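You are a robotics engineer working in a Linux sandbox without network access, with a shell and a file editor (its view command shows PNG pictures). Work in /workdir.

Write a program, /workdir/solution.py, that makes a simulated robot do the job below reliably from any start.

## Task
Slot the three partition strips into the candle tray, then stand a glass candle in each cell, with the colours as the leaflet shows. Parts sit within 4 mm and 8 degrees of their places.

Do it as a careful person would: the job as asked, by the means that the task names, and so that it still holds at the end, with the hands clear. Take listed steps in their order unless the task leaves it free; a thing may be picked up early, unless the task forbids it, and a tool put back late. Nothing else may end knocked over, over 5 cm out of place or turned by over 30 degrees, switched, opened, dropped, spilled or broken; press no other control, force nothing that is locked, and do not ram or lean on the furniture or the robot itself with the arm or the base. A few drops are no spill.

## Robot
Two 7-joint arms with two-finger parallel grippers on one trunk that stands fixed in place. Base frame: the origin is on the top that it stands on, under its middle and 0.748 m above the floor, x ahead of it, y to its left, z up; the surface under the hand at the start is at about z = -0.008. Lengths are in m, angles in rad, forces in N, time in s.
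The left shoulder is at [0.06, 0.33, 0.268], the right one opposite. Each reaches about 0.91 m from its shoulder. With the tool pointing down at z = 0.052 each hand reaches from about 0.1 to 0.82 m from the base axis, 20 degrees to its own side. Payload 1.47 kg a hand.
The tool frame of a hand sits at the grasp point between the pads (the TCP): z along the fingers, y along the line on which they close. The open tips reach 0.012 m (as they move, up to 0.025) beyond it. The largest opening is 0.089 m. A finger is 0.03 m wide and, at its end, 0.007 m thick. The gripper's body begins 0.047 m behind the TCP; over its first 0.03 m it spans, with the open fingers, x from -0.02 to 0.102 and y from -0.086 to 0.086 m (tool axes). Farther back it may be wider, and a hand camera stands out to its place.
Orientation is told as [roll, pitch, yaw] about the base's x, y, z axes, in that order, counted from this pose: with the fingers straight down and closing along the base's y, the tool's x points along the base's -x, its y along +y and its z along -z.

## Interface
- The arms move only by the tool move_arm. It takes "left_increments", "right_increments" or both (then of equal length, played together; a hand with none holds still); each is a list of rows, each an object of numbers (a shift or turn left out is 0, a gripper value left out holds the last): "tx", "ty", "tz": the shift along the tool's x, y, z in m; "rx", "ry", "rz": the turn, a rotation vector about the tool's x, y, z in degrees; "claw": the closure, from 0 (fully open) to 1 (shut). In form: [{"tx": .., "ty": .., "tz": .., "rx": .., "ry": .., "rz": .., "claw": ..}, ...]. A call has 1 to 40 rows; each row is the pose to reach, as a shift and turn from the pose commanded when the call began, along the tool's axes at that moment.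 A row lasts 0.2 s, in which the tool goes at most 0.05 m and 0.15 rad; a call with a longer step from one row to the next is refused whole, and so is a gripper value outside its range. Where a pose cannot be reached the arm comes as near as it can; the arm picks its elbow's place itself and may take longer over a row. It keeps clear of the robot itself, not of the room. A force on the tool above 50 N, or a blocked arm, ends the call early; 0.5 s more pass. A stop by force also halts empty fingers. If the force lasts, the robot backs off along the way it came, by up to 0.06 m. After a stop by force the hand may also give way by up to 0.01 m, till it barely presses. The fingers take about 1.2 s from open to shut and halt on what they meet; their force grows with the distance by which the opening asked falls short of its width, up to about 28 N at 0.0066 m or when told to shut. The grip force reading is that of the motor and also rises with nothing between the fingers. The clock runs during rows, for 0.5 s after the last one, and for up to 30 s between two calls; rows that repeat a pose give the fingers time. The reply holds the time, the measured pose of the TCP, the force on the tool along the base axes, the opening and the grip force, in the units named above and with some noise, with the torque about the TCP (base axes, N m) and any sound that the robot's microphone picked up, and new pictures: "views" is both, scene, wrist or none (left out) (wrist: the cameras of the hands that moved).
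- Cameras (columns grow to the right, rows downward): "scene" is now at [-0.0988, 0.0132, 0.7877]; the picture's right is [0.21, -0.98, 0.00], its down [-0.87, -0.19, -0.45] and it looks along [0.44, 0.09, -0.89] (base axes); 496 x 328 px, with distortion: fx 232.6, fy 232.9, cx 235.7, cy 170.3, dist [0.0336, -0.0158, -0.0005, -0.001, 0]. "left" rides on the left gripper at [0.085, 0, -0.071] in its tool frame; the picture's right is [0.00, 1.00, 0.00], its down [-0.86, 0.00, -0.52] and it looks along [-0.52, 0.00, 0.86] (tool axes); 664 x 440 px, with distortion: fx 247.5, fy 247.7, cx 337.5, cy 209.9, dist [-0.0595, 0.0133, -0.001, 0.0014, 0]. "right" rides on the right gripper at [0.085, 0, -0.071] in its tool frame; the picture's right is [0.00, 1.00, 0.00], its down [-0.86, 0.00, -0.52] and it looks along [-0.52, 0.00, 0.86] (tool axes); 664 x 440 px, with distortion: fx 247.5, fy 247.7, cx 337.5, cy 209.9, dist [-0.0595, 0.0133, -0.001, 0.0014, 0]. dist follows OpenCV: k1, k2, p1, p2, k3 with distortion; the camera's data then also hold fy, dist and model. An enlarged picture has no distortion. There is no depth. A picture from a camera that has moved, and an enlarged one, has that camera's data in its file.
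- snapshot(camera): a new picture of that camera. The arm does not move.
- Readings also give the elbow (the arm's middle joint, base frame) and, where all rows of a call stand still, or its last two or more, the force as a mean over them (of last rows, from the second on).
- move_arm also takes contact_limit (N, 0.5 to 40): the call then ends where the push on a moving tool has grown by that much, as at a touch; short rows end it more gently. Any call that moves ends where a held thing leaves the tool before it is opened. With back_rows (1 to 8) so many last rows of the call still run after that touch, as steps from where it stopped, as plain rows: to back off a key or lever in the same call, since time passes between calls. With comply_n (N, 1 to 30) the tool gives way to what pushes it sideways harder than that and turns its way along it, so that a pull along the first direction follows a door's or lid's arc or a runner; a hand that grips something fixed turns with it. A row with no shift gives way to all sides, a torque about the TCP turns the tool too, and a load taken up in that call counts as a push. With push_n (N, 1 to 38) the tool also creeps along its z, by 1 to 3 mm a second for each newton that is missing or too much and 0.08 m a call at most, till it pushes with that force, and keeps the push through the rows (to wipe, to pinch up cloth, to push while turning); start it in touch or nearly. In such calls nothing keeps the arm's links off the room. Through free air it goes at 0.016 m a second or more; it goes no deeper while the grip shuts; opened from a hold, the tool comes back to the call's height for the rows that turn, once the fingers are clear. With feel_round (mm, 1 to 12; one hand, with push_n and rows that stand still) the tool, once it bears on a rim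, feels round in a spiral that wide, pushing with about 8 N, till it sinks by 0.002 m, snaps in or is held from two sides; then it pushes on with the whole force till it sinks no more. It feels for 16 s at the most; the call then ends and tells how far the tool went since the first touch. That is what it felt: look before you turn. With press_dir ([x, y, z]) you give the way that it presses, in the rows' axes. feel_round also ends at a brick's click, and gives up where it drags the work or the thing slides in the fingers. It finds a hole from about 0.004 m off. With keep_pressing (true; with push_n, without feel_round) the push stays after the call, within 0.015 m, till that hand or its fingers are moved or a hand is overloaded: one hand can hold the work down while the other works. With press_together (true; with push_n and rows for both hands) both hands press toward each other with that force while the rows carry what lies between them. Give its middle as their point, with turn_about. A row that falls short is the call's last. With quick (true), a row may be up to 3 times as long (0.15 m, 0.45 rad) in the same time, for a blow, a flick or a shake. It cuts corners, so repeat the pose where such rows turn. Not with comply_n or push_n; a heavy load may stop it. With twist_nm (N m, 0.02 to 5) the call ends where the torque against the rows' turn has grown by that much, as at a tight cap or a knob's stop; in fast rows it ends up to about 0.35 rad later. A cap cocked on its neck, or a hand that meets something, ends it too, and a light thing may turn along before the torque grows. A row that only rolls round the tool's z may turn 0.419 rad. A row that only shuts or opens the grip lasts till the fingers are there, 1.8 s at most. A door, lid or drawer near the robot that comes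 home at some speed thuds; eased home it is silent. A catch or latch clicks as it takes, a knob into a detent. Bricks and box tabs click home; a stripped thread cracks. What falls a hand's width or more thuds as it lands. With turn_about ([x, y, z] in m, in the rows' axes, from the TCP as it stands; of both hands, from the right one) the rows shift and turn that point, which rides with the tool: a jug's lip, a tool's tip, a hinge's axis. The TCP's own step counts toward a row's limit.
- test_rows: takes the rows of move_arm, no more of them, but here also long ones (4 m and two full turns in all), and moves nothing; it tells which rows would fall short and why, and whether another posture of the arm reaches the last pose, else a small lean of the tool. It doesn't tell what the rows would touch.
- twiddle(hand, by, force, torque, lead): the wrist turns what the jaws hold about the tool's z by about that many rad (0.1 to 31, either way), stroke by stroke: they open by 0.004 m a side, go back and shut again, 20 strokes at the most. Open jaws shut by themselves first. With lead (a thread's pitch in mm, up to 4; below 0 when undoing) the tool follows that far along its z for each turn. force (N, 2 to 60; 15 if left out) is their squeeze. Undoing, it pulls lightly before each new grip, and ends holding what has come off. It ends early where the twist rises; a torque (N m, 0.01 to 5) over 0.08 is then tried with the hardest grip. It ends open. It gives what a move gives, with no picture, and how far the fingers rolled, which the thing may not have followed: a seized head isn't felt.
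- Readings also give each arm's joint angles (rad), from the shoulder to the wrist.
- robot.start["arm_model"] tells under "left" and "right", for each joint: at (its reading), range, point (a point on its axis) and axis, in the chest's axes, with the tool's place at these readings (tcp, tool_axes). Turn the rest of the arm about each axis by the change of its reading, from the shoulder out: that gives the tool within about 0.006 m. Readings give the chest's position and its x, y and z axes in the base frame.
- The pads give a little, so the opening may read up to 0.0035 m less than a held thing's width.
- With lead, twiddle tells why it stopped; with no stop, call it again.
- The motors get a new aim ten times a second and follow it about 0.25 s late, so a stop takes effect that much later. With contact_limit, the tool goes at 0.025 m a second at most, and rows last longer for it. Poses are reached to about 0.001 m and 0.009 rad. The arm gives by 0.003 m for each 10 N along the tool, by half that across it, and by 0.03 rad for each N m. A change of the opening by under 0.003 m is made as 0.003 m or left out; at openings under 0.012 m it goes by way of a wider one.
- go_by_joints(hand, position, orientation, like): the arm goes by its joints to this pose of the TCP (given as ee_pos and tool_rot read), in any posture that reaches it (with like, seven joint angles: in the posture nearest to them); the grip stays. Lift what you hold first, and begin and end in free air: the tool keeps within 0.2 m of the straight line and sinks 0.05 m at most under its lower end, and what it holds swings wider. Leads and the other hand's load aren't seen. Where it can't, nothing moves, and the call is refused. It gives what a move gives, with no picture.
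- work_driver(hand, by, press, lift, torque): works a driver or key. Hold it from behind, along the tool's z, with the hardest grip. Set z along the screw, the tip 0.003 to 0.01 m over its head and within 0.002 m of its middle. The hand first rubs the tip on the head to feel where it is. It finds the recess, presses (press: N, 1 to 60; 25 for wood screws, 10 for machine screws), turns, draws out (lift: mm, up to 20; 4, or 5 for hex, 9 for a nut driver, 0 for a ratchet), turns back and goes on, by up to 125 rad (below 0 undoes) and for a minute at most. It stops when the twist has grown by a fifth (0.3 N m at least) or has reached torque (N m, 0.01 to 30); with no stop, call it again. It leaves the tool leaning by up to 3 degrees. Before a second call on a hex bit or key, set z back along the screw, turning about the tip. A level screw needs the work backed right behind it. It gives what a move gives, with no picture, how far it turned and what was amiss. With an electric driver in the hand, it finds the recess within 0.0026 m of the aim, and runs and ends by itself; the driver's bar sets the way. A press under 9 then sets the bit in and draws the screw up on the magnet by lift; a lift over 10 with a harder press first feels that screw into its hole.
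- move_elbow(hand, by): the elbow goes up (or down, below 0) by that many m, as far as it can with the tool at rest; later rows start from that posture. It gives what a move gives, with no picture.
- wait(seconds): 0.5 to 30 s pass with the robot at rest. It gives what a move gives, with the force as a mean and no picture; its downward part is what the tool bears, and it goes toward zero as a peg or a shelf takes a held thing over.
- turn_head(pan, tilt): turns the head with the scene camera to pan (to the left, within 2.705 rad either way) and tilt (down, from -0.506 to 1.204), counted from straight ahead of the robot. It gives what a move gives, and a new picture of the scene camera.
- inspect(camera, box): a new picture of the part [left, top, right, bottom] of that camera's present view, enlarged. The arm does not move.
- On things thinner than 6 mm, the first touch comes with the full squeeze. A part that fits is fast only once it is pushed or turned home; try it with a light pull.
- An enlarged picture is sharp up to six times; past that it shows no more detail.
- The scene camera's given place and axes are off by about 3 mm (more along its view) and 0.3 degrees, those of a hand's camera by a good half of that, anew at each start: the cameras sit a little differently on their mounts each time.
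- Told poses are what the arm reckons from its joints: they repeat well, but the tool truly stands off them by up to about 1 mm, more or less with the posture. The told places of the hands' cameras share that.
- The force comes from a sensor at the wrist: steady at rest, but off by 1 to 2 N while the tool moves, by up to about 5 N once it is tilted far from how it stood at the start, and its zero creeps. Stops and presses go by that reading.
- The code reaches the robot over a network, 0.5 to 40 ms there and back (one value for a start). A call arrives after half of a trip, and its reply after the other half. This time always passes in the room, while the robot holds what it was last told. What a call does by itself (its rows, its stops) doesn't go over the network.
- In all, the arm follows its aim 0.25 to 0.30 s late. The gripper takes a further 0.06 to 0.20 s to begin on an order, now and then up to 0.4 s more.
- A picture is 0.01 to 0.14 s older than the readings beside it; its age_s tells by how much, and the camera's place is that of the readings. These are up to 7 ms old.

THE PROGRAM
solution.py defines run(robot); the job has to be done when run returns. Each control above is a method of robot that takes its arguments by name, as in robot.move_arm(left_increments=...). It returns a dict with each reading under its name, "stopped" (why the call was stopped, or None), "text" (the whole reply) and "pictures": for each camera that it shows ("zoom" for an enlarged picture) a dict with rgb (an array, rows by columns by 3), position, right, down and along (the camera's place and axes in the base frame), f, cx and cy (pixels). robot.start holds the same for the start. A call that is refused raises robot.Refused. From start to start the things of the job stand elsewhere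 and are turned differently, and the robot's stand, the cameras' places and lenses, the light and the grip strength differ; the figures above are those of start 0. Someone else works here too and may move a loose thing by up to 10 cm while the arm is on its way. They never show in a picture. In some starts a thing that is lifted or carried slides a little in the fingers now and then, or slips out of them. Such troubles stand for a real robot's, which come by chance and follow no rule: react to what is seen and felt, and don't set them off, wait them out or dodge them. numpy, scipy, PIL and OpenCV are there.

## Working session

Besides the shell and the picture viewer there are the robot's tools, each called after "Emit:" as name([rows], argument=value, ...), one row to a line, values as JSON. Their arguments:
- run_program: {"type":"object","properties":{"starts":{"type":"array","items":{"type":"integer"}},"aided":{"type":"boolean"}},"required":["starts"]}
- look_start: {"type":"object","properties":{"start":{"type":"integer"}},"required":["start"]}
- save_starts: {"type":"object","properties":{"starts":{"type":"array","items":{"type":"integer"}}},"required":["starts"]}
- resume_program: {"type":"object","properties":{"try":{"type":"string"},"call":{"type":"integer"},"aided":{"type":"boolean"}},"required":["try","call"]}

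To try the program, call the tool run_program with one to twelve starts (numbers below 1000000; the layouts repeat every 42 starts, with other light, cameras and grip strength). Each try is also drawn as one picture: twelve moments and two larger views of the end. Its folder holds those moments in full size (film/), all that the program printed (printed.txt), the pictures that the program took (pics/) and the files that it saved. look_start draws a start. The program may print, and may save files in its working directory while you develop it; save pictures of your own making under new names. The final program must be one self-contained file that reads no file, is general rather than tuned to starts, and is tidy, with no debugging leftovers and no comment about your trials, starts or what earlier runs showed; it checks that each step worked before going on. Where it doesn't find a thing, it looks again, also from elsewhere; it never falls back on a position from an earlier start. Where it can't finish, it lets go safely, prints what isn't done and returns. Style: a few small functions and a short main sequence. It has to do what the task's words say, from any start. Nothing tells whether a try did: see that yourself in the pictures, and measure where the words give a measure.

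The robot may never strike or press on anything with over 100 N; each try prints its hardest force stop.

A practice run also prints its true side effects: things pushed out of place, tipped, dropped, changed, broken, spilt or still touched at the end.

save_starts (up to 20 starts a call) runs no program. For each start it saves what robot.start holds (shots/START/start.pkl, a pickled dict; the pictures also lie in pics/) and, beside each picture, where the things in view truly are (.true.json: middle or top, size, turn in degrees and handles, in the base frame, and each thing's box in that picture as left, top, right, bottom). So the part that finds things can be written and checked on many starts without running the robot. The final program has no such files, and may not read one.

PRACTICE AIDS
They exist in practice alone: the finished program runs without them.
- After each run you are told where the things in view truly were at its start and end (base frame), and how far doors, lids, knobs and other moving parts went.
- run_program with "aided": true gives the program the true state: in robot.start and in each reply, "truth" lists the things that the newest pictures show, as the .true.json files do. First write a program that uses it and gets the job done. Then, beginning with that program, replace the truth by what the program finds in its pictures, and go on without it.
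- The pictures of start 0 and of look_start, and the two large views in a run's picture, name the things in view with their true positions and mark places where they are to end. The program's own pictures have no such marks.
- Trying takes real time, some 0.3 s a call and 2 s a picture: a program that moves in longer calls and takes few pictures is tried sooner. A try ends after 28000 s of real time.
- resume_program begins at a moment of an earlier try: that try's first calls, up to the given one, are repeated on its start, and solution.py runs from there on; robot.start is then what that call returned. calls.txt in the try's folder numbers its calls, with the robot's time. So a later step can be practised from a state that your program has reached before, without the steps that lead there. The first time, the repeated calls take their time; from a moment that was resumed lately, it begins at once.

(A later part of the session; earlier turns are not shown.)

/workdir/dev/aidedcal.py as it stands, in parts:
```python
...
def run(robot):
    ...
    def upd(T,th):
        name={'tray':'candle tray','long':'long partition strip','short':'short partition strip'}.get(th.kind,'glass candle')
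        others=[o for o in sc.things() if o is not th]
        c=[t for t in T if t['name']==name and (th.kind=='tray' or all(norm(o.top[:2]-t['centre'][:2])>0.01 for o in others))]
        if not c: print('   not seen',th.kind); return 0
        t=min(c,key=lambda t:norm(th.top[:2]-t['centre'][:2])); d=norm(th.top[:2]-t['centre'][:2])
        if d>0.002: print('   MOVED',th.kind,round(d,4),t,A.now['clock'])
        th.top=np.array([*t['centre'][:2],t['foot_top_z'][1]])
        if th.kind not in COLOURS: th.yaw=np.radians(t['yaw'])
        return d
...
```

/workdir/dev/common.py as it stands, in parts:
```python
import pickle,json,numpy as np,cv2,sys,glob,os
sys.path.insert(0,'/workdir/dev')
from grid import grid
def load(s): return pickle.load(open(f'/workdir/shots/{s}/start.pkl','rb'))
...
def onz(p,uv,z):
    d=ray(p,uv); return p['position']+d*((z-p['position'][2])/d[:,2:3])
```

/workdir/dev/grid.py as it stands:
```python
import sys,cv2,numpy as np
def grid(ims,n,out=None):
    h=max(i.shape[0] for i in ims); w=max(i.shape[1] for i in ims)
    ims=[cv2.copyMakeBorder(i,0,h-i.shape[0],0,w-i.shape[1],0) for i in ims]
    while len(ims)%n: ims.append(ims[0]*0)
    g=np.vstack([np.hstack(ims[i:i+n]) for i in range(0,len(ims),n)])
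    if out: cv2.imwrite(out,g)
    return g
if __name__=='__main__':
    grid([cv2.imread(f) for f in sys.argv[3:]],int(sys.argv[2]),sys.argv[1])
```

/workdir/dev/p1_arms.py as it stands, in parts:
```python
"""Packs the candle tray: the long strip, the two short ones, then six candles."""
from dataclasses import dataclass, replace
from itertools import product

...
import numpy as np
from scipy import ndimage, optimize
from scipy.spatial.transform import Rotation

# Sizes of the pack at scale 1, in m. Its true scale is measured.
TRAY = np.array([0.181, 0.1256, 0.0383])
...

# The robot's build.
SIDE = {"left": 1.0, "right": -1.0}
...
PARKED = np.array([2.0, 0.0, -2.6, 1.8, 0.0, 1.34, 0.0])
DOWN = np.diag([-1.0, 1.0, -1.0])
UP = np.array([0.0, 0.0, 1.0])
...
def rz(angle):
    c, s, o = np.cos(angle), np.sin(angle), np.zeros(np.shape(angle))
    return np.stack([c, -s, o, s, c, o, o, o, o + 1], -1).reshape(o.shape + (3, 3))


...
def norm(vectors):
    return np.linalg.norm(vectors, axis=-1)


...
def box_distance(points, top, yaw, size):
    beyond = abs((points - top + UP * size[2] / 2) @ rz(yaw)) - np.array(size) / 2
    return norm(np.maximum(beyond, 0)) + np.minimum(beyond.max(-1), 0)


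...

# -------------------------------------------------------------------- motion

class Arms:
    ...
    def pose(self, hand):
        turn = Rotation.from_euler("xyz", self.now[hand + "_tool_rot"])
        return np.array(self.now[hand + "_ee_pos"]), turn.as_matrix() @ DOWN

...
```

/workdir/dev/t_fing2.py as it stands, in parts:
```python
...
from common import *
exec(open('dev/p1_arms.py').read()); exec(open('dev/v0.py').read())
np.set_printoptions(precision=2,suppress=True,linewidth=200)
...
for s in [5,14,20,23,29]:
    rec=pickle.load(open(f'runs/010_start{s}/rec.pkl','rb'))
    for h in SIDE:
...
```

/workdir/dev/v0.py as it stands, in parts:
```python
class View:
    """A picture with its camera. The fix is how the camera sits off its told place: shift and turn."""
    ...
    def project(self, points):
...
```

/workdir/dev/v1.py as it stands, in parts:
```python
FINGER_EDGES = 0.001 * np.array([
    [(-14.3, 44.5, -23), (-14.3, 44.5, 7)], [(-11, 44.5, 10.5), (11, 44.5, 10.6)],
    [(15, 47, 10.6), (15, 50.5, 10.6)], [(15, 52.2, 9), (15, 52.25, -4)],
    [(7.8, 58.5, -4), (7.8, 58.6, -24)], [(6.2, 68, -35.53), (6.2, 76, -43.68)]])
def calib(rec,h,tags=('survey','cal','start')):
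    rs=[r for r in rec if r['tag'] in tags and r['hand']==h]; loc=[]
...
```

View /workdir/view/a.png

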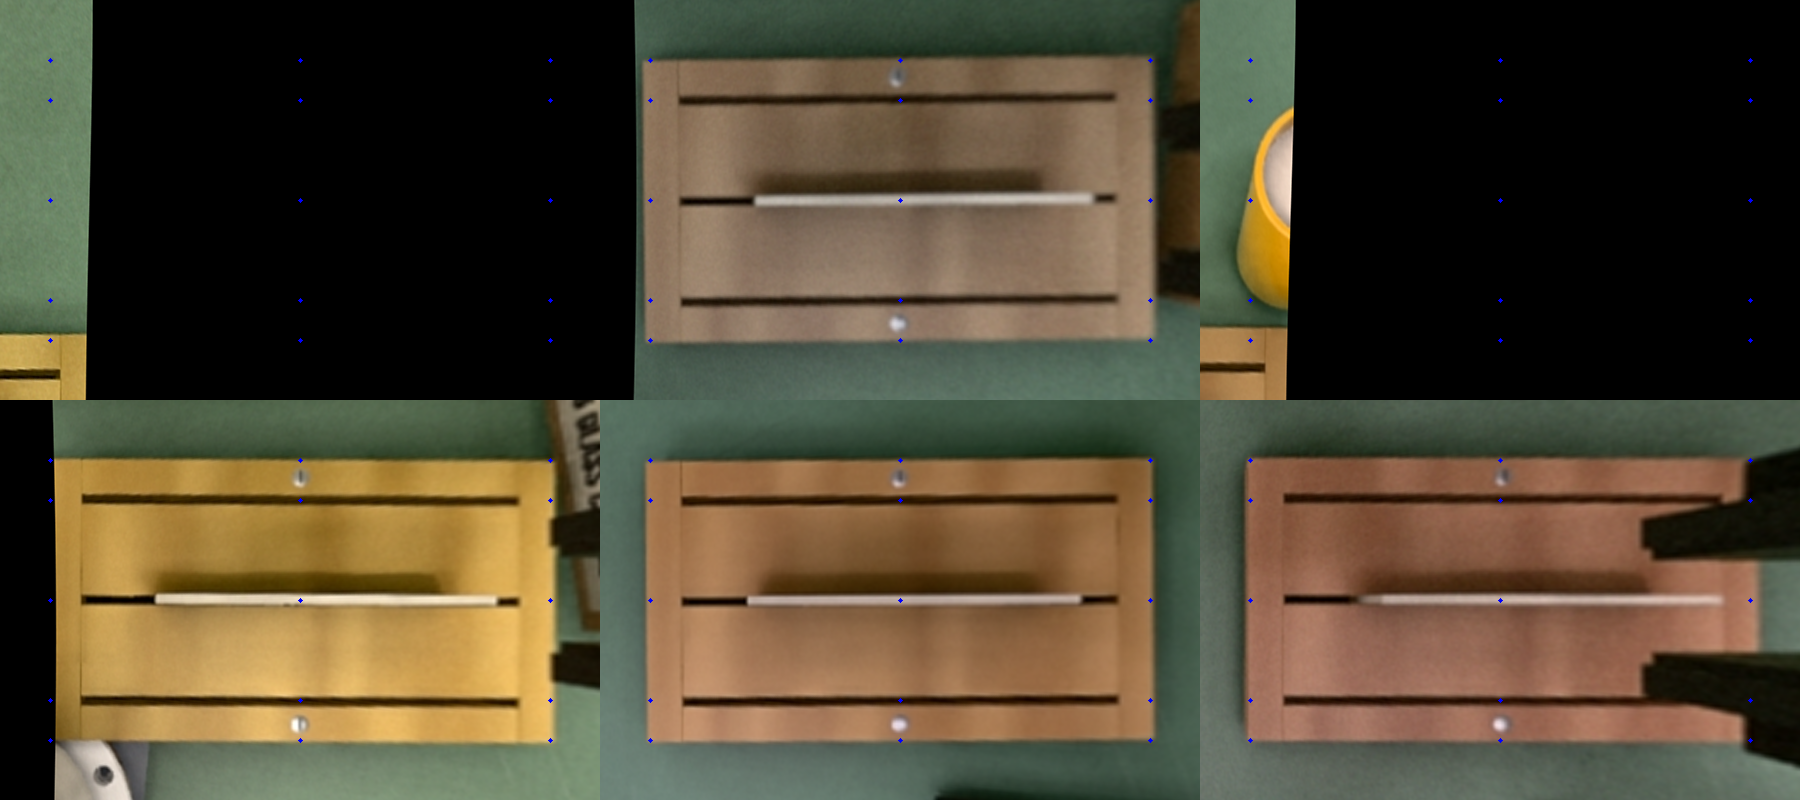

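```bash
cd /workdir && cat > dev/t_disc.py <<'E'
import sys; sys.path.insert(0,'dev')
from common import *
for f in ['p1_arms','v0','v1']: exec(open(f'dev/{f}.py').read())
np.set_printoptions(precision=3,suppress=True,linewidth=200)
def pale_discs(view):
    pale = cv2.resize(view.rgb.min(2), None, fx=2, fy=2, interpolation=cv2.INTER_CUBIC)
    discs = []
    for shade in range(50, 250, 12):
        for contour in cv2.findContours((pale > shade).astype(np.uint8), cv2.RETR_LIST, cv2.CHAIN_APPROX_NONE)[0]:
            area = -cv2.contourArea(contour, True)
            if area > 80:
                middle, (short, long), _ = cv2.fitEllipse(contour)
                middle = np.array(middle) / 2 - 0.25
                if short > 0.3 * long and abs(np.pi * short * long / 4 / area - 1) < 0.015 and all(norm(middle - d[:2]) > 3 for d in discs):
                    discs.append(np.array([*middle, area / 4]))
    return np.array(discs).reshape(-1, 3)
CELLS=np.array(list(product((-1,0,1),(.5,-.5))))
from itertools import permutations
def grids(discs):
    for d in discs:
        near=discs[np.argsort(norm(discs[:,:2]-d[:2]))[1:6]]
        for a,b in permutations(near,2):
            u,w=a[:2]-d[:2],d[:2]-b[:2]; cell=u[1]*w[0]-u[0]*w[1]
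            if not 1.3*d[2]<cell<4.5*d[2]: continue
            want=d[:2]+CELLS[:,:1]*u+(CELLS[:,1:]-.5)*w
            miss=norm(want[:,None]-discs[:,:2])
            if miss.min(1).max()<.25*np.sqrt(cell): yield discs[miss.argmin(1)]
if __name__=='__main__':
  ims=[]
  for s in [1,3,7,8,12,15,16,18]:
    rec=pickle.load(open(f'runs/009_start{s}/rec.pkl','rb')); fix={h:calib(rec,h) for h in SIDE}; fix['scene']=np.zeros(6)
    L=[t for r in rec for t in r['truth'] if t['name']=='leaflet'][0]; tr=[t for r in rec for t in r['truth'] if t['name']=='candle tray'][0]
    obs=[]
    for i,r in enumerate(rec[:9]):
        v=View(r['pic'],fix[r['hand']]); D=pale_discs(v); G=list(grids(D))
        for g in G:
            if norm(onz(r['pic'],g[:,:2],0.05).mean(0)[:2]-L['centre'][:2])<.3:
                ey=rz(np.radians(L['yaw']))[:,0]; w=onz(r['pic'],g[:,:2],0.05)
                if (w[4]-w[0])@ey>0: obs.append((i,v,g))
        if s==7:
            im=cv2.resize(r['pic']['rgb'][:,:,::-1],None,fx=1,fy=1)
            for d in D: cv2.circle(im,(int(d[0]),int(d[1])),2,(0,0,255),-1)
            for g in G:
                for d in g: cv2.circle(im,(int(d[0]),int(d[1])),3,(255,0,0),-1)
            ims.append(im)
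    print(s,[o[0] for o in obs],L['size'],L['yaw'],round(tr['size'][0]/.181,3))
    if len(obs)>1:
        R=rz(np.radians(L['yaw'])); o=np.array([*L['centre'][:2],L['foot_top_z'][0]]); k=L['size'][0]/.42
        def P(x): return o+k*(x[:3]+CELLS[:,:1]*[x[3],0,0]+CELLS[:,1:]*x[4]*np.array([0,np.cos(x[5]),np.sin(x[5])]))@R.T
        r=optimize.least_squares(lambda x:np.concatenate([(v.project(P(x))-g[:,:2]).ravel() for _,v,g in obs]),[.1,-.05,.05,.04,.04,1]); print('    ',r.x*[1000,1000,1000,1000,1000,57.3],abs(r.fun).mean().round(2))
  grid(ims,3,'view/a.png')
E
python3 dev/t_disc.py
```

```text
1 [0, 0, 1, 1, 2, 5, 8] [0.416, 0.191, 0.263] -108.0 1.0
     [ 82.59  -59.227  57.753  36.499  34.243  57.315] 26.44
3 [0, 0, 1, 1, 2, 5, 8] [0.451, 0.207, 0.285] -79.0 0.934
     [ 17.39  -58.612  77.806  30.593  32.348  77.094] 26.86
7 [2, 5] [0.451, 0.207, 0.285] 88.0 0.939
     [125.652 -64.58   61.125  41.809  41.911  59.991] 0.29
8 [0, 0, 2, 6, 7] [0.396, 0.182, 0.25] -88.0 1.017
     [104.724 -31.813  22.353  43.859  45.273  68.648] 13.51
12 [0, 0, 1, 1, 2, 5, 8] [0.412, 0.189, 0.26] -85.0 1.022
     [ 24.518 -49.871  61.019  33.16   31.275  66.418] 26.27
15 [0, 0, 1, 1, 2, 4, 5, 8] [0.45, 0.206, 0.284] -82.0 0.961
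     [ 77.844 -61.703  67.237  38.433  38.518  66.832] 24.38
16 [0, 0, 1, 1, 2, 4, 5, 5, 8] [0.421, 0.193, 0.266] -83.0 0.961
     [ 34.827 -68.964  87.181  33.212  28.488  64.892] 26.57
18 [0, 0, 1, 1, 2, 5, 8] [0.403, 0.185, 0.255] -97.0 1.061
     [ 12.377 -40.807  50.561  32.811  28.78   62.764] 23.06
```

View /workdir/view/a.png

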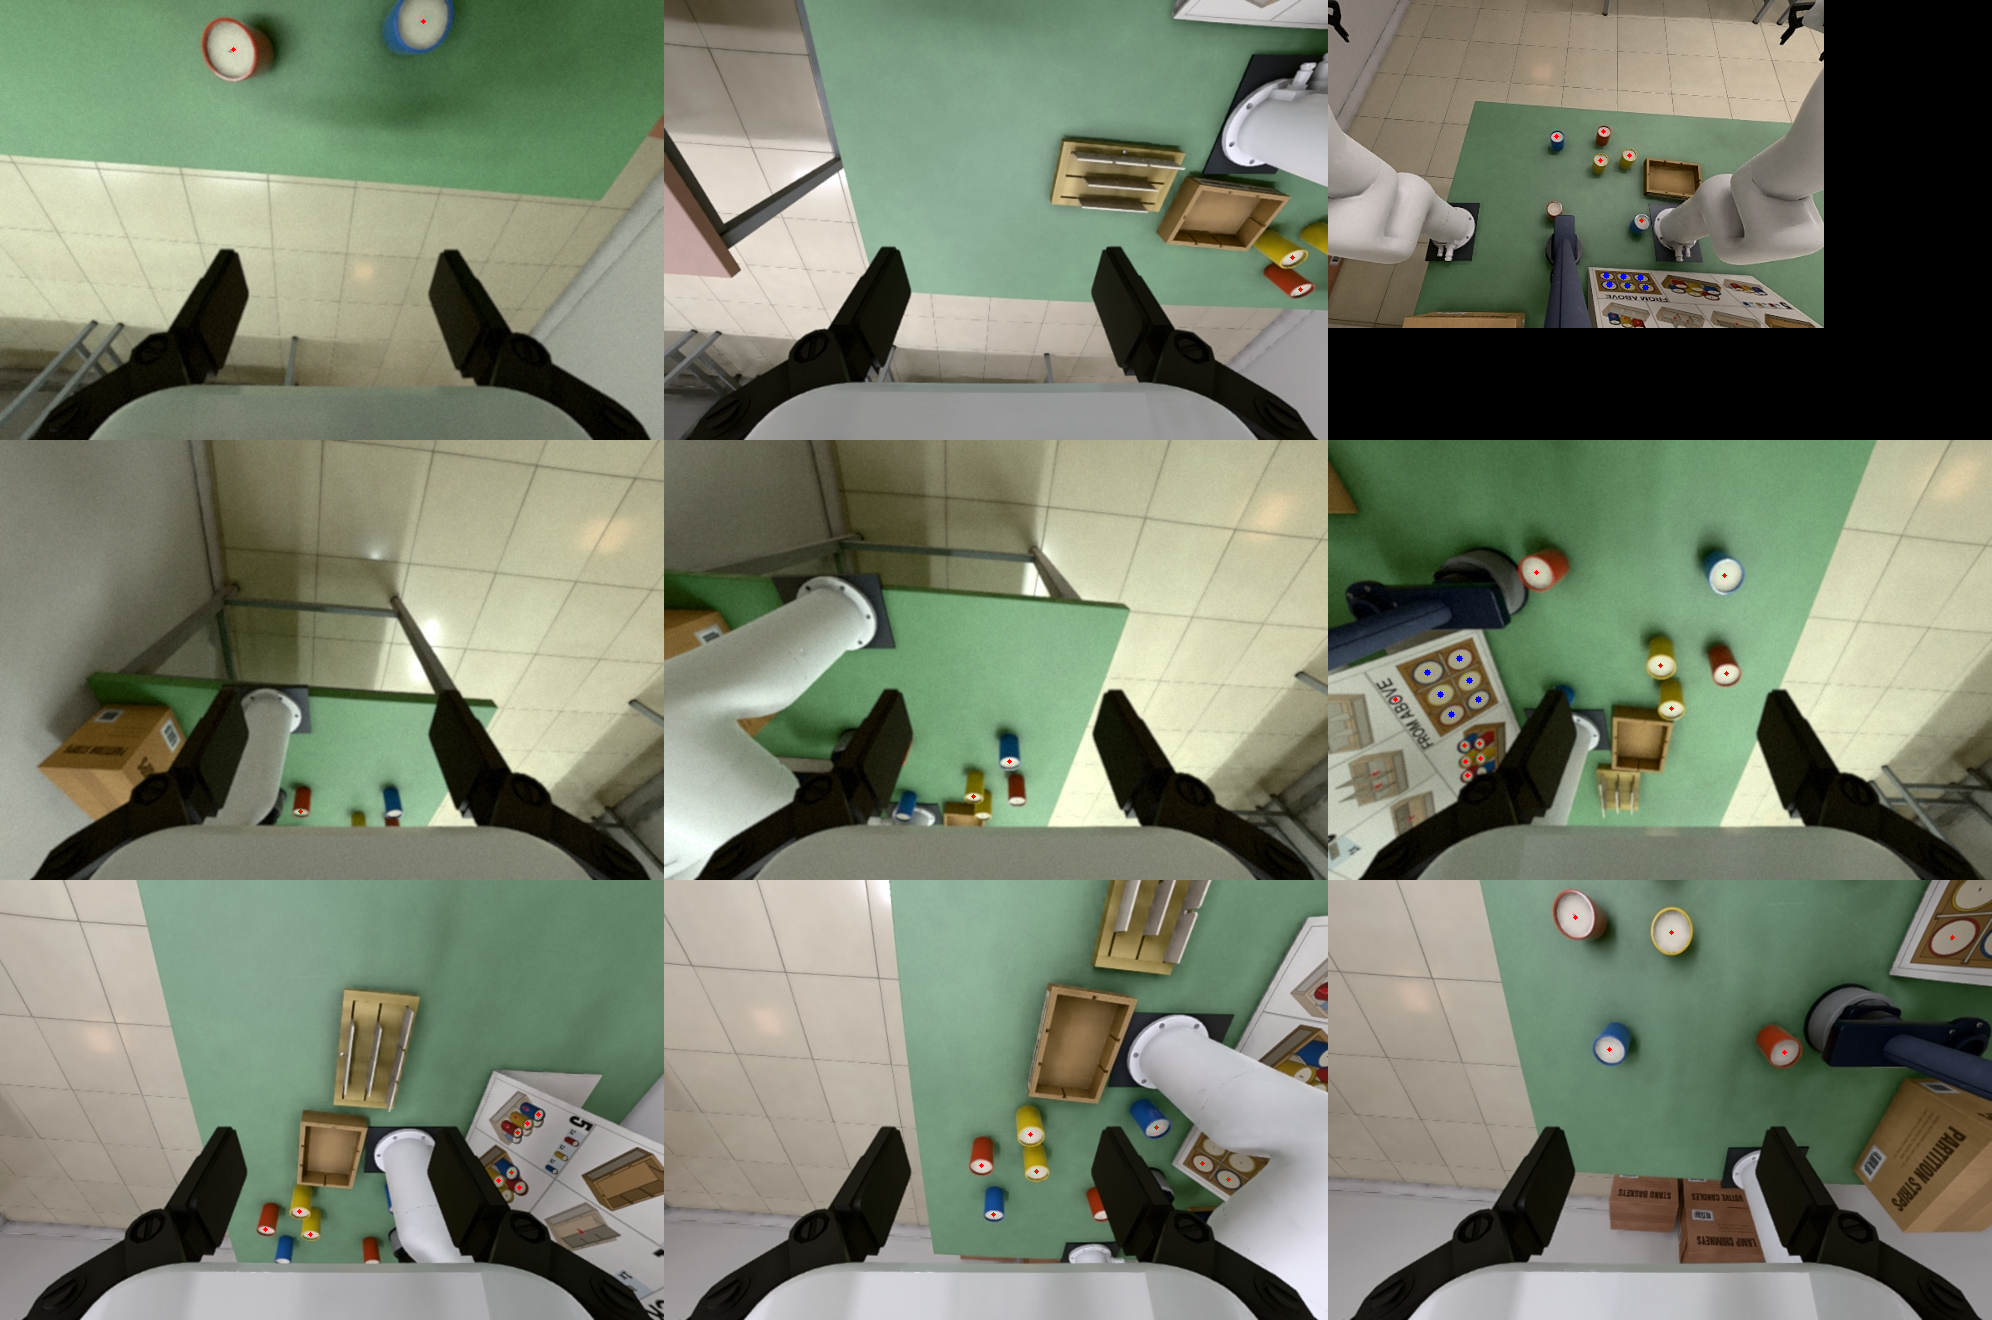

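```bash
cd /workdir && mkdir -p src && cp dev/p3_plan.py src/5_plan.py && python3 - <<'E'
s=open('dev/p1_arms.py').read()
a=s.index('# Sizes of the pack'); b=s.index("# The robot's build.")
s=s[:a]+'''# Shapes at scale 1, in m. The true scale is measured.
COLOURS, STRIPS = ("red", "yellow", "blue"), ("long", "short")
SIZE = {"tray": (0.1807, 0.1254, 0.0383), "rack": (0.203, 0.113, 0.020), "leaflet": (0.42, 0.193, 0.265),
        "long": (0.171, 0.003, 0.0462), "short": (0.1157, 0.003, 0.0462),
        **{colour: (0.0482, 0.0482, 0.0683) for colour in COLOURS}}
WALL, FLOOR, PITCH = 0.0089, 0.004, 0.0555
GROOVE_PITCH, GROOVE_FLOOR, GROOVE_SIZE = 0.0403, 0.006, (0.174, 0.0036)
WAX_RADIUS, WAX_DEPTH = 0.0213, 0.005
PANEL_MIDDLE, PANEL_PITCH, LEAFLET_LEAN = (0.1257, -0.0646, -0.204), 0.04185, np.radians(60)
CELLS = np.array([(0, 0.5), (-1, 0.5), (1, 0.5), (0, -0.5), (-1, -0.5), (1, -0.5)])

'''+s[b:]
s=s.replace('''DOWN = np.diag''','''FINGER_EDGES = 0.001 * np.array([
    [(-14.3, 44.5, -23), (-14.3, 44.5, 7)], [(-11, 44.5, 10.5), (11, 44.5, 10.6)],
    [(15, 47, 10.6), (15, 50.5, 10.6)], [(15, 52.2, 9), (15, 52.25, -4)],
    [(7.8, 58.5, -4), (7.8, 58.6, -24)], [(6.2, 68, -35.53), (6.2, 76, -43.68)]])
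DOWN = np.diag''',1)
s=s.replace("from itertools import product","from itertools import permutations, product").replace("from scipy import ndimage, optimize","from scipy import ndimage, optimize")
k=s.index('# -------------------------------------------------------------------- motion')
open('src/1_kin.py','w').write(s[:k].rstrip()+'\n'); open('src/6_motion.py','w').write('\n\n'+s[k:])
E
cat > src/2_things.py <<'E'


# -------------------------------------------------------------------- things

@dataclass(eq=False)
class Thing:
    """Something that stands upright, placed by the middle of its top. A candle's kind is its colour."""
    kind: str
    top: np.ndarray
    yaw: float = 0.0
    scale: float = 1.0

    @property
    def size(self):
        return np.array(SIZE[self.kind]) * self.scale

    @property
    def width(self):
        return self.size[1]

    def at(self, local):
        """Base-frame place of points given in the thing's own frame at scale 1."""
        return self.top + self.scale * np.asarray(local) @ rz(self.yaw).T

    def apart(self, thing):
        return norm((self.top - thing.top)[:2])

    def corners(self, share=1.0):
        """Points that span the thing, or a share of it from the top down."""
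        length, width, height = SIZE[self.kind]
        ring = circle(width / 2) if self.kind in COLOURS else rectangle(length, width)[:, 0]
        return self.at(np.vstack([ring, ring - UP * height * share]))

    def distance(self, points):
        if self.kind in COLOURS:
            away = points - self.top
            beyond = np.stack([norm(away[..., :2]) - self.width / 2, away[..., 2]], -1)
            return norm(np.maximum(beyond, 0)) + np.minimum(beyond.max(-1), 0)
        gap = box_distance(points, self.top, self.yaw, self.size)
        if self.kind == "leaflet":
            facing = rz(self.yaw) @ [0, -np.sin(LEAFLET_LEAN), np.cos(LEAFLET_LEAN)]
            gap = np.maximum(gap, (points - self.at(PANEL_MIDDLE)) @ facing)
        return gap


def circle(radius, count=36):
    return rz(np.arange(count) * 2 * np.pi / count)[..., 0] * radius


def rectangle(length, width):
    """Its four sides as pairs of ends, clockwise from above."""
    corners = np.array([(1, 1, 0), (1, -1, 0), (-1, -1, 0), (-1, 1, 0)]) * [length / 2, width / 2, 0]
    return np.stack([corners, np.roll(corners, -1, 0)], 1)


def panel_points(leaflet, cells):
    """Points of the leaflet's view from above, given in cell pitches from its middle."""
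    spans = PANEL_PITCH * np.array([(1, 0, 0), (0, np.cos(LEAFLET_LEAN), np.sin(LEAFLET_LEAN))])
    return leaflet.at(PANEL_MIDDLE + cells @ spans)


@dataclass(frozen=True)
class Seat:
    """Where a part stands in the tray or the rack, counted in pitches from the middle."""
    kind: str
    holder: str
    x: float
    y: float
    turn: float = 0.0

    def place(self, holder):
        pitch, floor = (PITCH, FLOOR) if self.holder == "tray" else (GROOVE_PITCH, GROOVE_FLOOR)
        top = holder.at([self.x * pitch, self.y * pitch, floor + SIZE[self.kind][2] - SIZE[self.holder][2]])
        return Thing(self.kind, top, holder.yaw + self.turn, holder.scale)
E
cat > src/3_vision.py <<'E'


# -------------------------------------------------------------------- vision

class View:
    """A picture with its camera. The fix is how that sits off its told place: a shift and a turn."""

    def __init__(self, picture, fix=(0.0,) * 6):
        told = np.array([picture[axis] for axis in ("right", "down", "along")]).T
        self.rgb = picture["rgb"]
        self.place = picture["position"] + told @ fix[:3]
        self.axes = told @ Rotation.from_rotvec(fix[3:]).as_matrix()
        self.lens = np.array([(picture["f"], 0, picture["cx"]),
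                              (0, picture.get("fy", picture["f"]), picture["cy"]), (0, 0, 1)])
        self.dist = np.array(picture.get("dist", np.zeros(5)), float)
        self.hidden = np.zeros(self.rgb.shape[:2], np.uint8)

    def project(self, points):
        x, y, z = np.moveaxis((points - self.place) @ self.axes, -1, 0)
        z = np.maximum(z, 0.4 * np.hypot(x, y))
        x, y, (k1, k2, p1, p2, k3) = x / z, y / z, self.dist
        r2 = x * x + y * y
        gain = 1 + r2 * (k1 + r2 * (k2 + r2 * k3)) + 2 * (p1 * y + p2 * x)
        return np.stack([x * gain + p2 * r2, y * gain + p1 * r2], -1) @ self.lens[:2, :2] + self.lens[:2, 2]

    def at_height(self, pixel, z):
        """The point at a height that a pixel shows, or a far one where it looks above that."""
        ray = self.axes @ [*cv2.undistortPoints(np.array([[pixel]], float), self.lens, self.dist)[0, 0], 1]
        return self.place + ray * (z - self.place[2]) / min(ray[2], -0.01)

    def without(self, bodies):
        """The same view with what these convex bodies cover left out."""
        view = copy(self)
        view.hidden = self.hidden.copy()
        for body in bodies:
            cv2.fillConvexPoly(view.hidden, cv2.convexHull(self.project(body).round().astype(np.int32)), 1)
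        return view

    def shade(self, kind):
        """A grey picture in which such a thing's top is bright; nan where it is hidden."""
        grey = self.rgb[..., 0] if kind in ("tray", "rack") else self.rgb.min(2)
        return np.where(self.hidden, np.nan, grey.astype(np.float32))

    def colours(self, points):
        pixels = self.project(points)
        return np.stack([sample(self.rgb[..., band], pixels) for band in range(3)], -1)


def sample(image, pixels):
    """The image at these pixels; nan outside it."""
    return ndimage.map_coordinates(image, np.moveaxis(pixels[..., ::-1], -1, 0), np.float32, order=1, cval=np.nan)


def dots(sides, spacing):
    """Points along some sides, and each one's direction."""
    shares = [np.linspace(0, 1, 2 * int(norm(b - a) / spacing) + 5)[2:-2:1, None] for a, b in sides]
    return (np.vstack([a + share * (b - a) for (a, b), share in zip(sides, shares)]),
            np.vstack([(b - a) / norm(b - a) + 0 * share for (a, b), share in zip(sides, shares)]))


def outline(thing, eye):
    """Points and directions of the edges on a thing's top, which have the bright side on their right."""
    length, width, _ = SIZE[thing.kind]
    eye = (eye - thing.top) @ rz(thing.yaw) / thing.scale
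    sides = rectangle(length, width)
    if thing.kind in COLOURS:
        points = circle(WAX_RADIUS)
        ways = np.cross(points, UP) / WAX_RADIUS
        points[points @ eye < WAX_RADIUS ** 2, 2] = -WAX_DEPTH
    elif thing.kind == "tray":
        points, ways = dots([*sides, *rectangle(length - 2 * WALL, width - 2 * WALL)[:, ::-1]], 0.012)
    elif thing.kind == "rack":
        grooves = [rectangle(*GROOVE_SIZE)[1::2, ::-1] + [0, i * GROOVE_PITCH, 0] for i in (-1, 0, 1)]
        points, ways = np.hstack([dots(sides, 0.008), dots(np.vstack(grooves), 0.04)])
    else:
        points, ways = dots(sides, 0.012)
    return thing.at(points), ways @ rz(thing.yaw).T


def find_edges(view, image, points, ways, reach):
    """The pixel of the best bright-to-dark step near each point (or nan), its direction and if it is in view."""
    at = view.project(points)
    along = view.project(points + 1e-4 * ways) - at
    across = along[:, ::-1] * [1, -1] / (norm(along)[:, None] + 1e-12)
    steps = np.arange(-reach - 1.5, reach + 1.6, 0.5)
    profile = sample(image, at[:, None] + steps[:, None] * across[:, None])
    fall = -ndimage.gaussian_filter1d(profile, 1.5, order=1, mode="nearest", truncate=2.5)
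    best = 3 + np.nan_to_num(fall * np.exp(-0.5 * (steps / reach) ** 2))[:, 3:-3].argmax(1)
    before, peak, after = (fall[np.arange(len(at)), best + i] for i in (-1, 0, 1))
    good = (peak > 1 + 0.01 * profile[np.arange(len(at)), best]) & (peak >= before) & (peak > after)
    shift = steps[best] + 0.25 * (after - before) / np.where(good, 2 * peak - before - after, np.nan)
    return at + shift[:, None] * across, across, np.isfinite(profile).all(1)


def align(model, images, slack, reaches):
    """Parameters that lay a model's outlines on the images' edges, and the shares that match and that are in view.

    The model gives a view, points and directions for each image; slack is how far each parameter may be off.
    """
    guess = np.zeros(len(slack) + 1)

    def misses(x):
        pixels = np.vstack([view.project(points) for view, points, _ in model(x[:-1] * slack)])
        return ((pixels - edges) * across).sum(1)[np.isfinite(edges[:, 0])] + 0.1 * x[-1]

    for reach in reaches:
        edges, across, in_view = map(np.concatenate, zip(*[
            find_edges(view, image, *lines, reach) for (view, *lines), image in zip(model(guess[:-1] * slack), images)]))
        miss, step = misses(guess), 0 * guess
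        slopes = np.array([misses(guess + nudge) - miss for nudge in np.eye(len(guess)) / 100]) * 100
        for spread in (reach, reach / 2, reach / 4, reach / 5, reach / 5):
            weighted = slopes / (1 + ((miss + step @ slopes) / spread) ** 2)
            step = -np.linalg.solve(weighted @ slopes.T + 0.16 * np.eye(len(guess)), weighted @ miss + 0.16 * guess)
        guess = guess + step
    return guess[:-1] * slack, (abs(misses(guess)) < 0.7).sum() / len(edges), in_view.mean()


def fit(thing, view, rise=0.0, growth=0.0, reaches=(6, 3, 1.5)):
    """The thing as a view shows it, with the shares of its outline that match and that are in view."""
    def moved(x):
        return Thing(thing.kind, thing.top + x[:3], thing.yaw + x[3], thing.scale + x[4])

    slack = np.array([0.005, 0.005, rise, 0.0 if thing.kind in COLOURS else 0.05, growth])
    x, *shares = align(lambda x: [(view, *outline(moved(x), view.place))], [view.shade(thing.kind)], slack, reaches)
    return moved(x), *shares


def camera_fix(shots):
    """How a hand's camera sits off its told place, from pictures of the open fingers and their tool poses."""
    points, ways = dots(np.vstack([FINGER_EDGES, FINGER_EDGES[:, ::-1] * [1, -1, 1]])[:, ::-1], 0.006)
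    return align(lambda fix: [(View(picture, fix), tcp + points @ axes.T, ways @ axes.T) for picture, tcp, axes in shots],
                 [picture["rgb"].mean(2) for picture, _, _ in shots],
                 np.array([0.0015, 0.0015, 0.003, 0.003, 0.003, 0.003]), (14, 8, 4, 2))[0]


def search(view, kind, z, scales):
    """The likeliest places for the tray or the rack in a view, given the height of its top."""
    cell, half = 0.004, 32
    ground = np.stack(np.broadcast_arrays(np.arange(-0.4, 0.8, cell), np.arange(-0.9, 0.9, cell)[:, None], z), -1)
    flat = np.log(sample(view.shade(kind), view.project(ground)) + 20)
    slope = np.nan_to_num(np.dstack([cv2.Sobel(flat, -1, 1, 0), cv2.Sobel(flat, -1, 0, 1)]))
    slope /= norm(slope)[..., None] + 0.6
    found = []
    for scale, yaw in product(scales, np.arange(48) * np.pi / 48):
        points, ways = outline(Thing(kind, np.zeros(3), yaw, scale), UP)
        columns, rows = (points[:, :2] / cell + half).round().astype(int).T
        pattern = np.zeros((2 * half + 1, 2 * half + 1, 2), np.float32)
        np.add.at(pattern, (rows, columns), np.cross(ways, UP)[:, :2])
        _, score, _, (column, row) = cv2.minMaxLoc(cv2.matchTemplate(slope, pattern, cv2.TM_CCORR))
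        found.append((score, Thing(kind, ground[row + half, column + half], yaw, scale)))
    return [thing for _, thing in sorted(found, key=lambda entry: -entry[0])[:6]]


def pale_discs(view):
    """Column, row and area of the pale ellipses in a view."""
    pale = cv2.resize(cv2.GaussianBlur(view.rgb, (0, 0), 0.6).min(2), None, fx=2, fy=2, interpolation=cv2.INTER_CUBIC)
    discs = []
    for shade in range(40, 250, 10):
        for contour in cv2.findContours((pale > shade).astype(np.uint8), cv2.RETR_LIST, cv2.CHAIN_APPROX_NONE)[0]:
            area = -cv2.contourArea(contour, True)
            if area > 80:
                middle, (short, long), _ = cv2.fitEllipse(contour)
                middle = np.array(middle) / 2 - 0.25
                if (short > 0.3 * long and abs(np.pi * short * long / 4 / area - 1) < 0.015
                        and all(norm(middle - disc[:2]) > short / 4 for disc in discs)):
                    discs.append(np.array([*middle, area / 4]))
    return np.array(discs).reshape(-1, 3)
E
sed -i 's/^from dataclasses import dataclass, replace/from copy import copy\nfrom dataclasses import dataclass, replace/' src/1_kin.py
cat > dev/lib.py <<'E'
import sys,time; sys.path.insert(0,'/workdir/dev')
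from common import *
for f in sorted(glob.glob('/workdir/src/*.py')): exec(compile(open(f).read(),f,'exec'))
np.set_printoptions(precision=2,suppress=True,linewidth=200)
RUNS={0:'008_start0',**{s:f'009_start{s}' for s in (1,3,7,8,12,15,16,18)},**{s:f'010_start{s}' for s in (5,14,20,23,29)}}
def tool(r): h=r['hand']; return np.array(r['now'][h+'_ee_pos']),Rotation.from_euler('xyz',r['now'][h+'_tool_rot']).as_matrix()@DOWN
def loadrec(s):
    rec=pickle.load(open(f'/workdir/runs/{RUNS[s]}/rec.pkl','rb'))
    fix={h:camera_fix([(r['pic'],*tool(r)) for r in rec if r['hand']==h and r['tag'] in('start','survey','cal')][:2]) for h in SIDE}; fix['scene']=np.zeros(6)
    return rec,fix
NAMES={'candle tray':'tray','long partition strip':'long','short partition strip':'short','glass candle':'red','leaflet':'leaflet'}
def tthings(T,sc):
    return [Thing(NAMES[t['name']],np.array([*t['centre'][:2],t['centre'][2]+t['size'][2]/2]),np.radians(t['yaw']),sc if t['name']!='leaflet' else t['size'][0]/.42) for t in T if t['name'] in NAMES]
def tscale(rec): t=[t for r in rec for t in r['truth'] if t['name']=='candle tray'][0]; return (t['size'][0]+t['size'][1])/(.1807+.1254),t['centre'][2]-t['size'][2]/2
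def draw(v,things,k=1,label=''):
    im=v.rgb[:,:,::-1].copy(); im[v.hidden>0]=im[v.hidden>0]//2+np.array([60,0,60],np.uint8); im=cv2.resize(im,None,fx=k,fy=k,interpolation=cv2.INTER_CUBIC)
    for t in things:
        P=panel_points(t,CELLS) if t.kind=='leaflet' else outline(t,v.place)[0]
        c={'red':(0,0,255),'yellow':(0,255,255),'blue':(255,0,0)}.get(t.kind,(255,0,255))
        for p in v.project(P): cv2.circle(im,(int((p[0]+.5)*k),int((p[1]+.5)*k)),1 if k>1 else 0,c,-1)
    cv2.putText(im,label,(5,15),0,0.5,(0,0,255),1); return im
E
cat > dev/t1.py <<'E'
exec(open('dev/lib.py').read())
for s in [5,23,0,1,3,7,8,12,15,16,18]:
    rec,fix=loadrec(s); sc,table=tscale(rec); print(s,round(sc,3),round(table,4),*[f*[1e3,1e3,1e3,57,57,57] for f in list(fix.values())[:2]])
    if s==5: print(rec[0]['truth'][0])
    if s in(5,23): continue
    TT=[t for r in rec[:9] for t in tthings(r['truth'],sc)]; tray=[t for t in TT if t.kind=='tray'][0]; L=[t for t in TT if t.kind=='long'][0]
    sh=min([t for t in TT if t.kind=='short'],key=L.apart); rack=Thing('rack',np.r_[sh.top[:2],table+.02*sc],L.yaw,sc)
    for i,r in enumerate(rec[:9]):
        v=View(r['pic'],fix[r['hand']]); out=''; t0=time.time()
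        for T in (tray,rack):
            c=[fit(c,v,growth=.05) for c in search(v,T.kind,SIZE[T.kind][2]-.005,(.93,1,1.07))]; t,m,iv=max(c,key=lambda c:c[1])
            out+=' | %s %s m %.2f v %.2f d %4.0f sc %.3f'%(T.kind,'OK ' if t.apart(T)<.02 else 'bad',m,iv,t.apart(T)*1000,t.scale)
        print('  ',i,r['hand'][0],out,round(time.time()-t0,1))
E
python3 dev/t1.py
```

```text
5 1.068 -0.0015 [-1.11  2.54 -0.11 -0.19 -0.01  0.19] [-0.65 -1.65  0.75  0.13  0.01 -0.01]
{'name': 'candle tray', 'centre': [0.277, -0.022, 0.019], 'size': [0.193, 0.134, 0.041], 'yaw': -92.0, 'tilt': 0, 'foot_top_z': [-0.002, 0.039]}
23 0.931 -0.001 [-0.26  1.03 -0.51 -0.08 -0.04 -0.05] [-0.56  0.21  7.68 -0.06  0.09  0.15]
0 1.003 -0.008 [ 0.51  0.13 -4.83 -0.18  0.04  0.05] [-2.05 -0.21  0.93  0.04  0.05  0.08]
   0 l  | tray OK  m 0.89 v 1.00 d    1 sc 0.990 | rack bad m 0.57 v 1.00 d  296 sc 0.930 2.2
   1 r  | tray OK  m 0.83 v 0.90 d    3 sc 0.990 | rack bad m 0.50 v 0.83 d  314 sc 0.959 2.1
   2 s  | tray OK  m 0.69 v 1.00 d    4 sc 0.996 | rack bad m 0.60 v 1.00 d  306 sc 0.992 2.1
   3 l  | tray OK  m 0.76 v 1.00 d    4 sc 0.996 | rack OK  m 0.65 v 1.00 d    3 sc 0.994 2.1
   4 l  | tray OK  m 0.83 v 1.00 d    3 sc 0.996 | rack OK  m 0.66 v 1.00 d    2 sc 0.996 2.1
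   5 l  | tray OK  m 0.85 v 1.00 d    2 sc 0.992 | rack bad m 0.55 v 1.00 d  296 sc 0.933 2.2
   6 r  | tray OK  m 0.88 v 1.00 d    5 sc 0.992 | rack bad m 0.51 v 1.00 d  284 sc 0.937 2.2
   7 r  | tray OK  m 0.77 v 1.00 d    3 sc 0.995 | rack OK  m 0.59 v 1.00 d    4 sc 1.011 2.2
   8 r  | tray OK  m 0.94 v 1.00 d    1 sc 0.993 | rack OK  m 0.66 v 1.00 d    3 sc 1.000 2.2
1 1.003 -0.005 [-1.87  0.86 -0.69 -0.05  0.06  0.02] [ 2.48 -0.08  2.9   0.04  0.14  0.05]
   0 l  | tray bad m 0.41 v 1.00 d  232 sc 0.944 | rack OK  m 0.49 v 1.00 d    2 sc 1.006 2.2
   1 r  | tray bad m 0.26 v 1.00 d  402 sc 1.093 | rack bad m 0.35 v 1.00 d  475 sc 1.065 2.2
   2 s  | tray OK  m 0.71 v 1.00 d    2 sc 1.003 | rack bad m 0.68 v 1.00 d  238 sc 0.924 2.2
   3 l  | tray OK  m 0.81 v 1.00 d    2 sc 0.997 | rack bad m 0.52 v 1.00 d  206 sc 0.934 2.1
   4 l  | tray OK  m 0.78 v 1.00 d    1 sc 0.998 | rack OK  m 0.56 v 1.00 d    1 sc 1.000 2.1
   5 l  | tray OK  m 0.45 v 0.48 d    0 sc 0.999 | rack bad m 0.39 v 0.55 d  240 sc 0.938 2.1
   6 r  | tray OK  m 0.46 v 1.00 d    1 sc 1.002 | rack bad m 0.38 v 1.00 d  556 sc 0.915 2.2
   7 r  | tray OK  m 0.66 v 1.00 d    1 sc 1.000 | rack bad m 0.44 v 1.00 d  856 sc 1.039 2.2
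   8 r  | tray OK  m 0.62 v 1.00 d    2 sc 0.998 | rack OK  m 0.58 v 1.00 d    2 sc 1.002 2.2
3 0.934 -0.002 [-0.4   2.4  -1.02  0.01  0.   -0.03] [-0.97  0.49  3.66  0.08 -0.07 -0.2 ]
   0 l  | tray bad m 0.35 v 1.00 d  479 sc 0.930 | rack bad m 0.37 v 1.00 d  322 sc 1.074 2.3
   1 r  | tray bad m 0.24 v 1.00 d  368 sc 1.080 | rack bad m 0.30 v 1.00 d  509 sc 1.071 2.4
   2 s  | tray OK  m 0.87 v 1.00 d    1 sc 0.935 | rack OK  m 0.67 v 1.00 d    4 sc 0.937 2.4
   3 l  | tray OK  m 0.71 v 1.00 d    1 sc 0.935 | rack OK  m 0.58 v 1.00 d    2 sc 0.941 2.4
   4 l  | tray OK  m 0.79 v 1.00 d    1 sc 0.932 | rack OK  m 0.66 v 1.00 d    1 sc 0.939 2.4
   5 l  | tray OK  m 0.86 v 1.00 d    2 sc 0.931 | rack bad m 0.52 v 1.00 d  180 sc 1.092 2.4
   6 r  | tray OK  m 0.57 v 1.00 d    1 sc 0.931 | rack bad m 0.57 v 1.00 d  161 sc 0.913 2.5
   7 r  | tray OK  m 0.55 v 1.00 d    1 sc 0.933 | rack bad m 0.42 v 1.00 d  566 sc 0.982 2.4
   8 r  | tray OK  m 0.46 v 1.00 d   13 sc 1.059 | rack OK  m 0.60 v 1.00 d    1 sc 0.934 2.3
7 0.941 -0.004 [-0.64  1.59 -1.04  0.04 -0.03 -0.13] [-0.13  1.23  0.1  -0.04  0.05 -0.04]
   0 l  | tray bad m 0.35 v 1.00 d  335 sc 0.954 | rack bad m 0.33 v 1.00 d  581 sc 1.044 2.4
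   1 r  | tray OK  m 0.86 v 1.00 d    2 sc 0.936 | rack OK  m 0.58 v 1.00 d    1 sc 0.942 2.4
   2 s  | tray OK  m 0.79 v 1.00 d    2 sc 0.936 | rack bad m 0.42 v 1.00 d  188 sc 1.078 2.5
   3 l  | tray bad m 0.35 v 0.78 d 1038 sc 1.133 | rack bad m 0.40 v 1.00 d  631 sc 0.963 2.5
   4 l  | tray bad m 0.28 v 1.00 d  160 sc 0.909 | rack bad m 0.51 v 1.00 d  996 sc 1.023 2.5
   5 l  | tray OK  m 0.61 v 1.00 d    4 sc 0.930 | rack OK  m 0.49 v 1.00 d    2 sc 0.943 2.5
   6 r  | tray OK  m 0.84 v 1.00 d    1 sc 0.936 | rack OK  m 0.54 v 1.00 d    0 sc 0.943 2.5
   7 r  | tray OK  m 0.81 v 1.00 d    1 sc 0.936 | rack bad m 0.42 v 1.00 d  194 sc 1.160 2.4
   8 r  | tray bad m 0.27 v 1.00 d 1002 sc 1.071 | rack bad m 0.48 v 1.00 d  814 sc 0.967 2.4
8 1.019 -0.0025 [-0.97  2.39 -1.05  0.08  0.03  0.14] [-2.03 -0.46  0.76 -0.01 -0.01  0.09]
   0 l  | tray bad m 0.35 v 1.00 d  334 sc 1.124 | rack bad m 0.44 v 1.00 d  356 sc 1.110 2.4
   1 r  | tray OK  m 0.75 v 1.00 d    3 sc 1.022 | rack bad m 0.36 v 1.00 d  330 sc 0.945 2.4
   2 s  | tray OK  m 0.71 v 1.00 d    5 sc 1.019 | rack OK  m 0.71 v 1.00 d    7 sc 1.020 2.4
   3 l  | tray bad m 0.31 v 1.00 d  289 sc 0.979 | rack OK  m 0.48 v 1.00 d   14 sc 0.886 2.4
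   4 l  | tray OK  m 0.67 v 1.00 d    5 sc 1.020 | rack bad m 0.55 v 1.00 d  214 sc 0.966 2.5
   5 l  | tray OK  m 0.76 v 1.00 d    3 sc 1.024 | rack OK  m 0.67 v 1.00 d    0 sc 1.026 2.5
   6 r  | tray OK  m 0.82 v 1.00 d    5 sc 1.026 | rack OK  m 0.54 v 1.00 d    9 sc 1.055 2.5
   7 r  | tray OK  m 0.92 v 1.00 d    2 sc 1.026 | rack OK  m 0.61 v 1.00 d    5 sc 1.029 2.6
   8 r  | tray bad m 0.40 v 1.00 d  241 sc 1.084 | rack OK  m 0.60 v 1.00 d    0 sc 1.024 2.5
12 1.026 -0.0045 [ 0.03  0.54  0.38 -0.01  0.03 -0.09] [-1.97 -0.97 -1.78  0.    0.03 -0.07]
   0 l  | tray bad m 0.43 v 1.00 d  318 sc 0.988 | rack bad m 0.44 v 1.00 d  448 sc 1.043 2.5
   1 r  | tray bad m 0.29 v 1.00 d  374 sc 0.923 | rack bad m 0.31 v 1.00 d  527 sc 0.968 2.7
   2 s  | tray OK  m 0.87 v 1.00 d    8 sc 1.037 | rack OK  m 0.63 v 1.00 d    9 sc 1.039 2.5
   3 l  | tray OK  m 0.85 v 1.00 d    3 sc 1.020 | rack OK  m 0.63 v 1.00 d    3 sc 1.029 2.4
   4 l  | tray OK  m 0.83 v 1.00 d    2 sc 1.023 | rack bad m 0.53 v 1.00 d  175 sc 0.962 2.5
   5 l  | tray OK  m 0.88 v 1.00 d    3 sc 1.027 | rack bad m 0.51 v 1.00 d  215 sc 0.966 2.4
   6 r  | tray OK  m 0.76 v 1.00 d    5 sc 1.031 | rack bad m 0.31 v 1.00 d  406 sc 1.075 2.5
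   7 r  | tray OK  m 0.60 v 1.00 d    3 sc 1.030 | rack bad m 0.51 v 1.00 d  188 sc 0.971 2.5
   8 r  | tray OK  m 0.89 v 1.00 d    1 sc 1.031 | rack OK  m 0.58 v 1.00 d    3 sc 1.036 2.5
15 0.964 -0.0095 [-1.75  1.42  0.17  0.   -0.06  0.08] [-2.11  0.71  0.54 -0.08 -0.02  0.04]
   0 l  | tray OK  m 0.43 v 0.48 d    5 sc 1.003 | rack OK  m 0.44 v 0.58 d    3 sc 0.952 2.4
   1 r  | tray bad m 0.38 v 1.00 d  360 sc 1.062 | rack bad m 0.43 v 1.00 d  520 sc 0.995 2.3
   2 s  | tray OK  m 0.78 v 1.00 d    3 sc 0.962 | rack bad m 0.56 v 1.00 d  280 sc 0.890 2.3
   3 l  | tray OK  m 0.60 v 1.00 d   13 sc 0.944 | rack OK  m 0.61 v 1.00 d    6 sc 0.945 2.3
   4 l  | tray OK  m 0.53 v 1.00 d    7 sc 0.946 | rack OK  m 0.60 v 1.00 d    2 sc 0.950 2.4
   5 l  | tray OK  m 0.45 v 0.62 d    1 sc 0.948 | rack bad m 0.40 v 0.71 d  286 sc 0.878 2.4
   6 r  | tray OK  m 0.40 v 1.00 d   17 sc 0.944 | rack bad m 0.29 v 1.00 d  431 sc 0.907 2.3
   7 r  | tray OK  m 0.72 v 1.00 d   11 sc 0.947 | rack bad m 0.49 v 1.00 d  275 sc 0.911 2.3
   8 r  | tray OK  m 0.91 v 1.00 d    5 sc 0.947 | rack OK  m 0.67 v 1.00 d    9 sc 0.949 2.2
16 0.964 -0.0055 [ 0.45  1.28  3.51 -0.12  0.07 -0.01] [-0.12 -2.01  0.68 -0.17 -0.04 -0.13]
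   0 l  | tray bad m 0.27 v 1.00 d  483 sc 0.927 | rack bad m 0.33 v 1.00 d  338 sc 1.095 2.3
   1 r  | tray bad m 0.37 v 1.00 d  603 sc 1.097 | rack bad m 0.29 v 1.00 d  517 sc 0.973 2.3
   2 s  | tray OK  m 0.94 v 1.00 d    5 sc 0.951 | rack OK  m 0.69 v 1.00 d    7 sc 0.954 2.2
   3 l  | tray OK  m 0.33 v 1.00 d    3 sc 0.950 | rack OK  m 0.57 v 1.00 d    2 sc 0.968 2.2
   4 l  | tray OK  m 0.58 v 1.00 d    2 sc 0.953 | rack OK  m 0.69 v 1.00 d    1 sc 0.963 2.2
   5 l  | tray OK  m 0.34 v 0.44 d    2 sc 0.953 | rack bad m 0.45 v 1.00 d  938 sc 0.964 2.1
   6 r  | tray bad m 0.38 v 1.00 d   48 sc 1.000 | rack bad m 0.33 v 1.00 d  399 sc 1.085 2.0
   7 r  | tray bad m 0.40 v 1.00 d  204 sc 0.989 | rack OK  m 0.54 v 1.00 d    5 sc 0.966 2.1
   8 r  | tray OK  m 0.67 v 1.00 d    3 sc 0.956 | rack OK  m 0.69 v 1.00 d    3 sc 0.960 2.0
18 1.062 -0.002 [-0.51  1.51  4.7  -0.04  0.08  0.14] [-0.9  -0.44 -0.59  0.01  0.05  0.04]
   0 l  | tray OK  m 0.44 v 0.67 d    6 sc 1.005 | rack bad m 0.46 v 0.87 d  243 sc 1.005 2.0
   1 r  | tray OK  m 0.56 v 1.00 d    4 sc 1.074 | rack bad m 0.47 v 1.00 d  224 sc 1.010 2.1
   2 s  | tray OK  m 0.76 v 1.00 d    3 sc 1.066 | rack OK  m 0.58 v 1.00 d    5 sc 1.065 2.0
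   3 l  | tray OK  m 0.53 v 1.00 d    7 sc 1.073 | rack OK  m 0.58 v 1.00 d    4 sc 1.075 2.1
   4 l  | tray OK  m 0.58 v 1.00 d   11 sc 1.079 | rack bad m 0.50 v 1.00 d  280 sc 1.037 2.0
   5 l  | tray OK  m 0.54 v 1.00 d    1 sc 1.068 | rack OK  m 0.66 v 0.91 d   12 sc 0.968 2.2
   6 r  | tray OK  m 0.53 v 1.00 d   10 sc 1.079 | rack OK  m 0.44 v 1.00 d   13 sc 0.895 2.1
   7 r  | tray OK  m 0.61 v 1.00 d    6 sc 1.076 | rack OK  m 0.55 v 1.00 d    8 sc 1.080 2.1
   8 r  | tray OK  m 0.38 v 0.61 d    2 sc 1.071 | rack OK  m 0.60 v 1.00 d    2 sc 1.078 2.1
```

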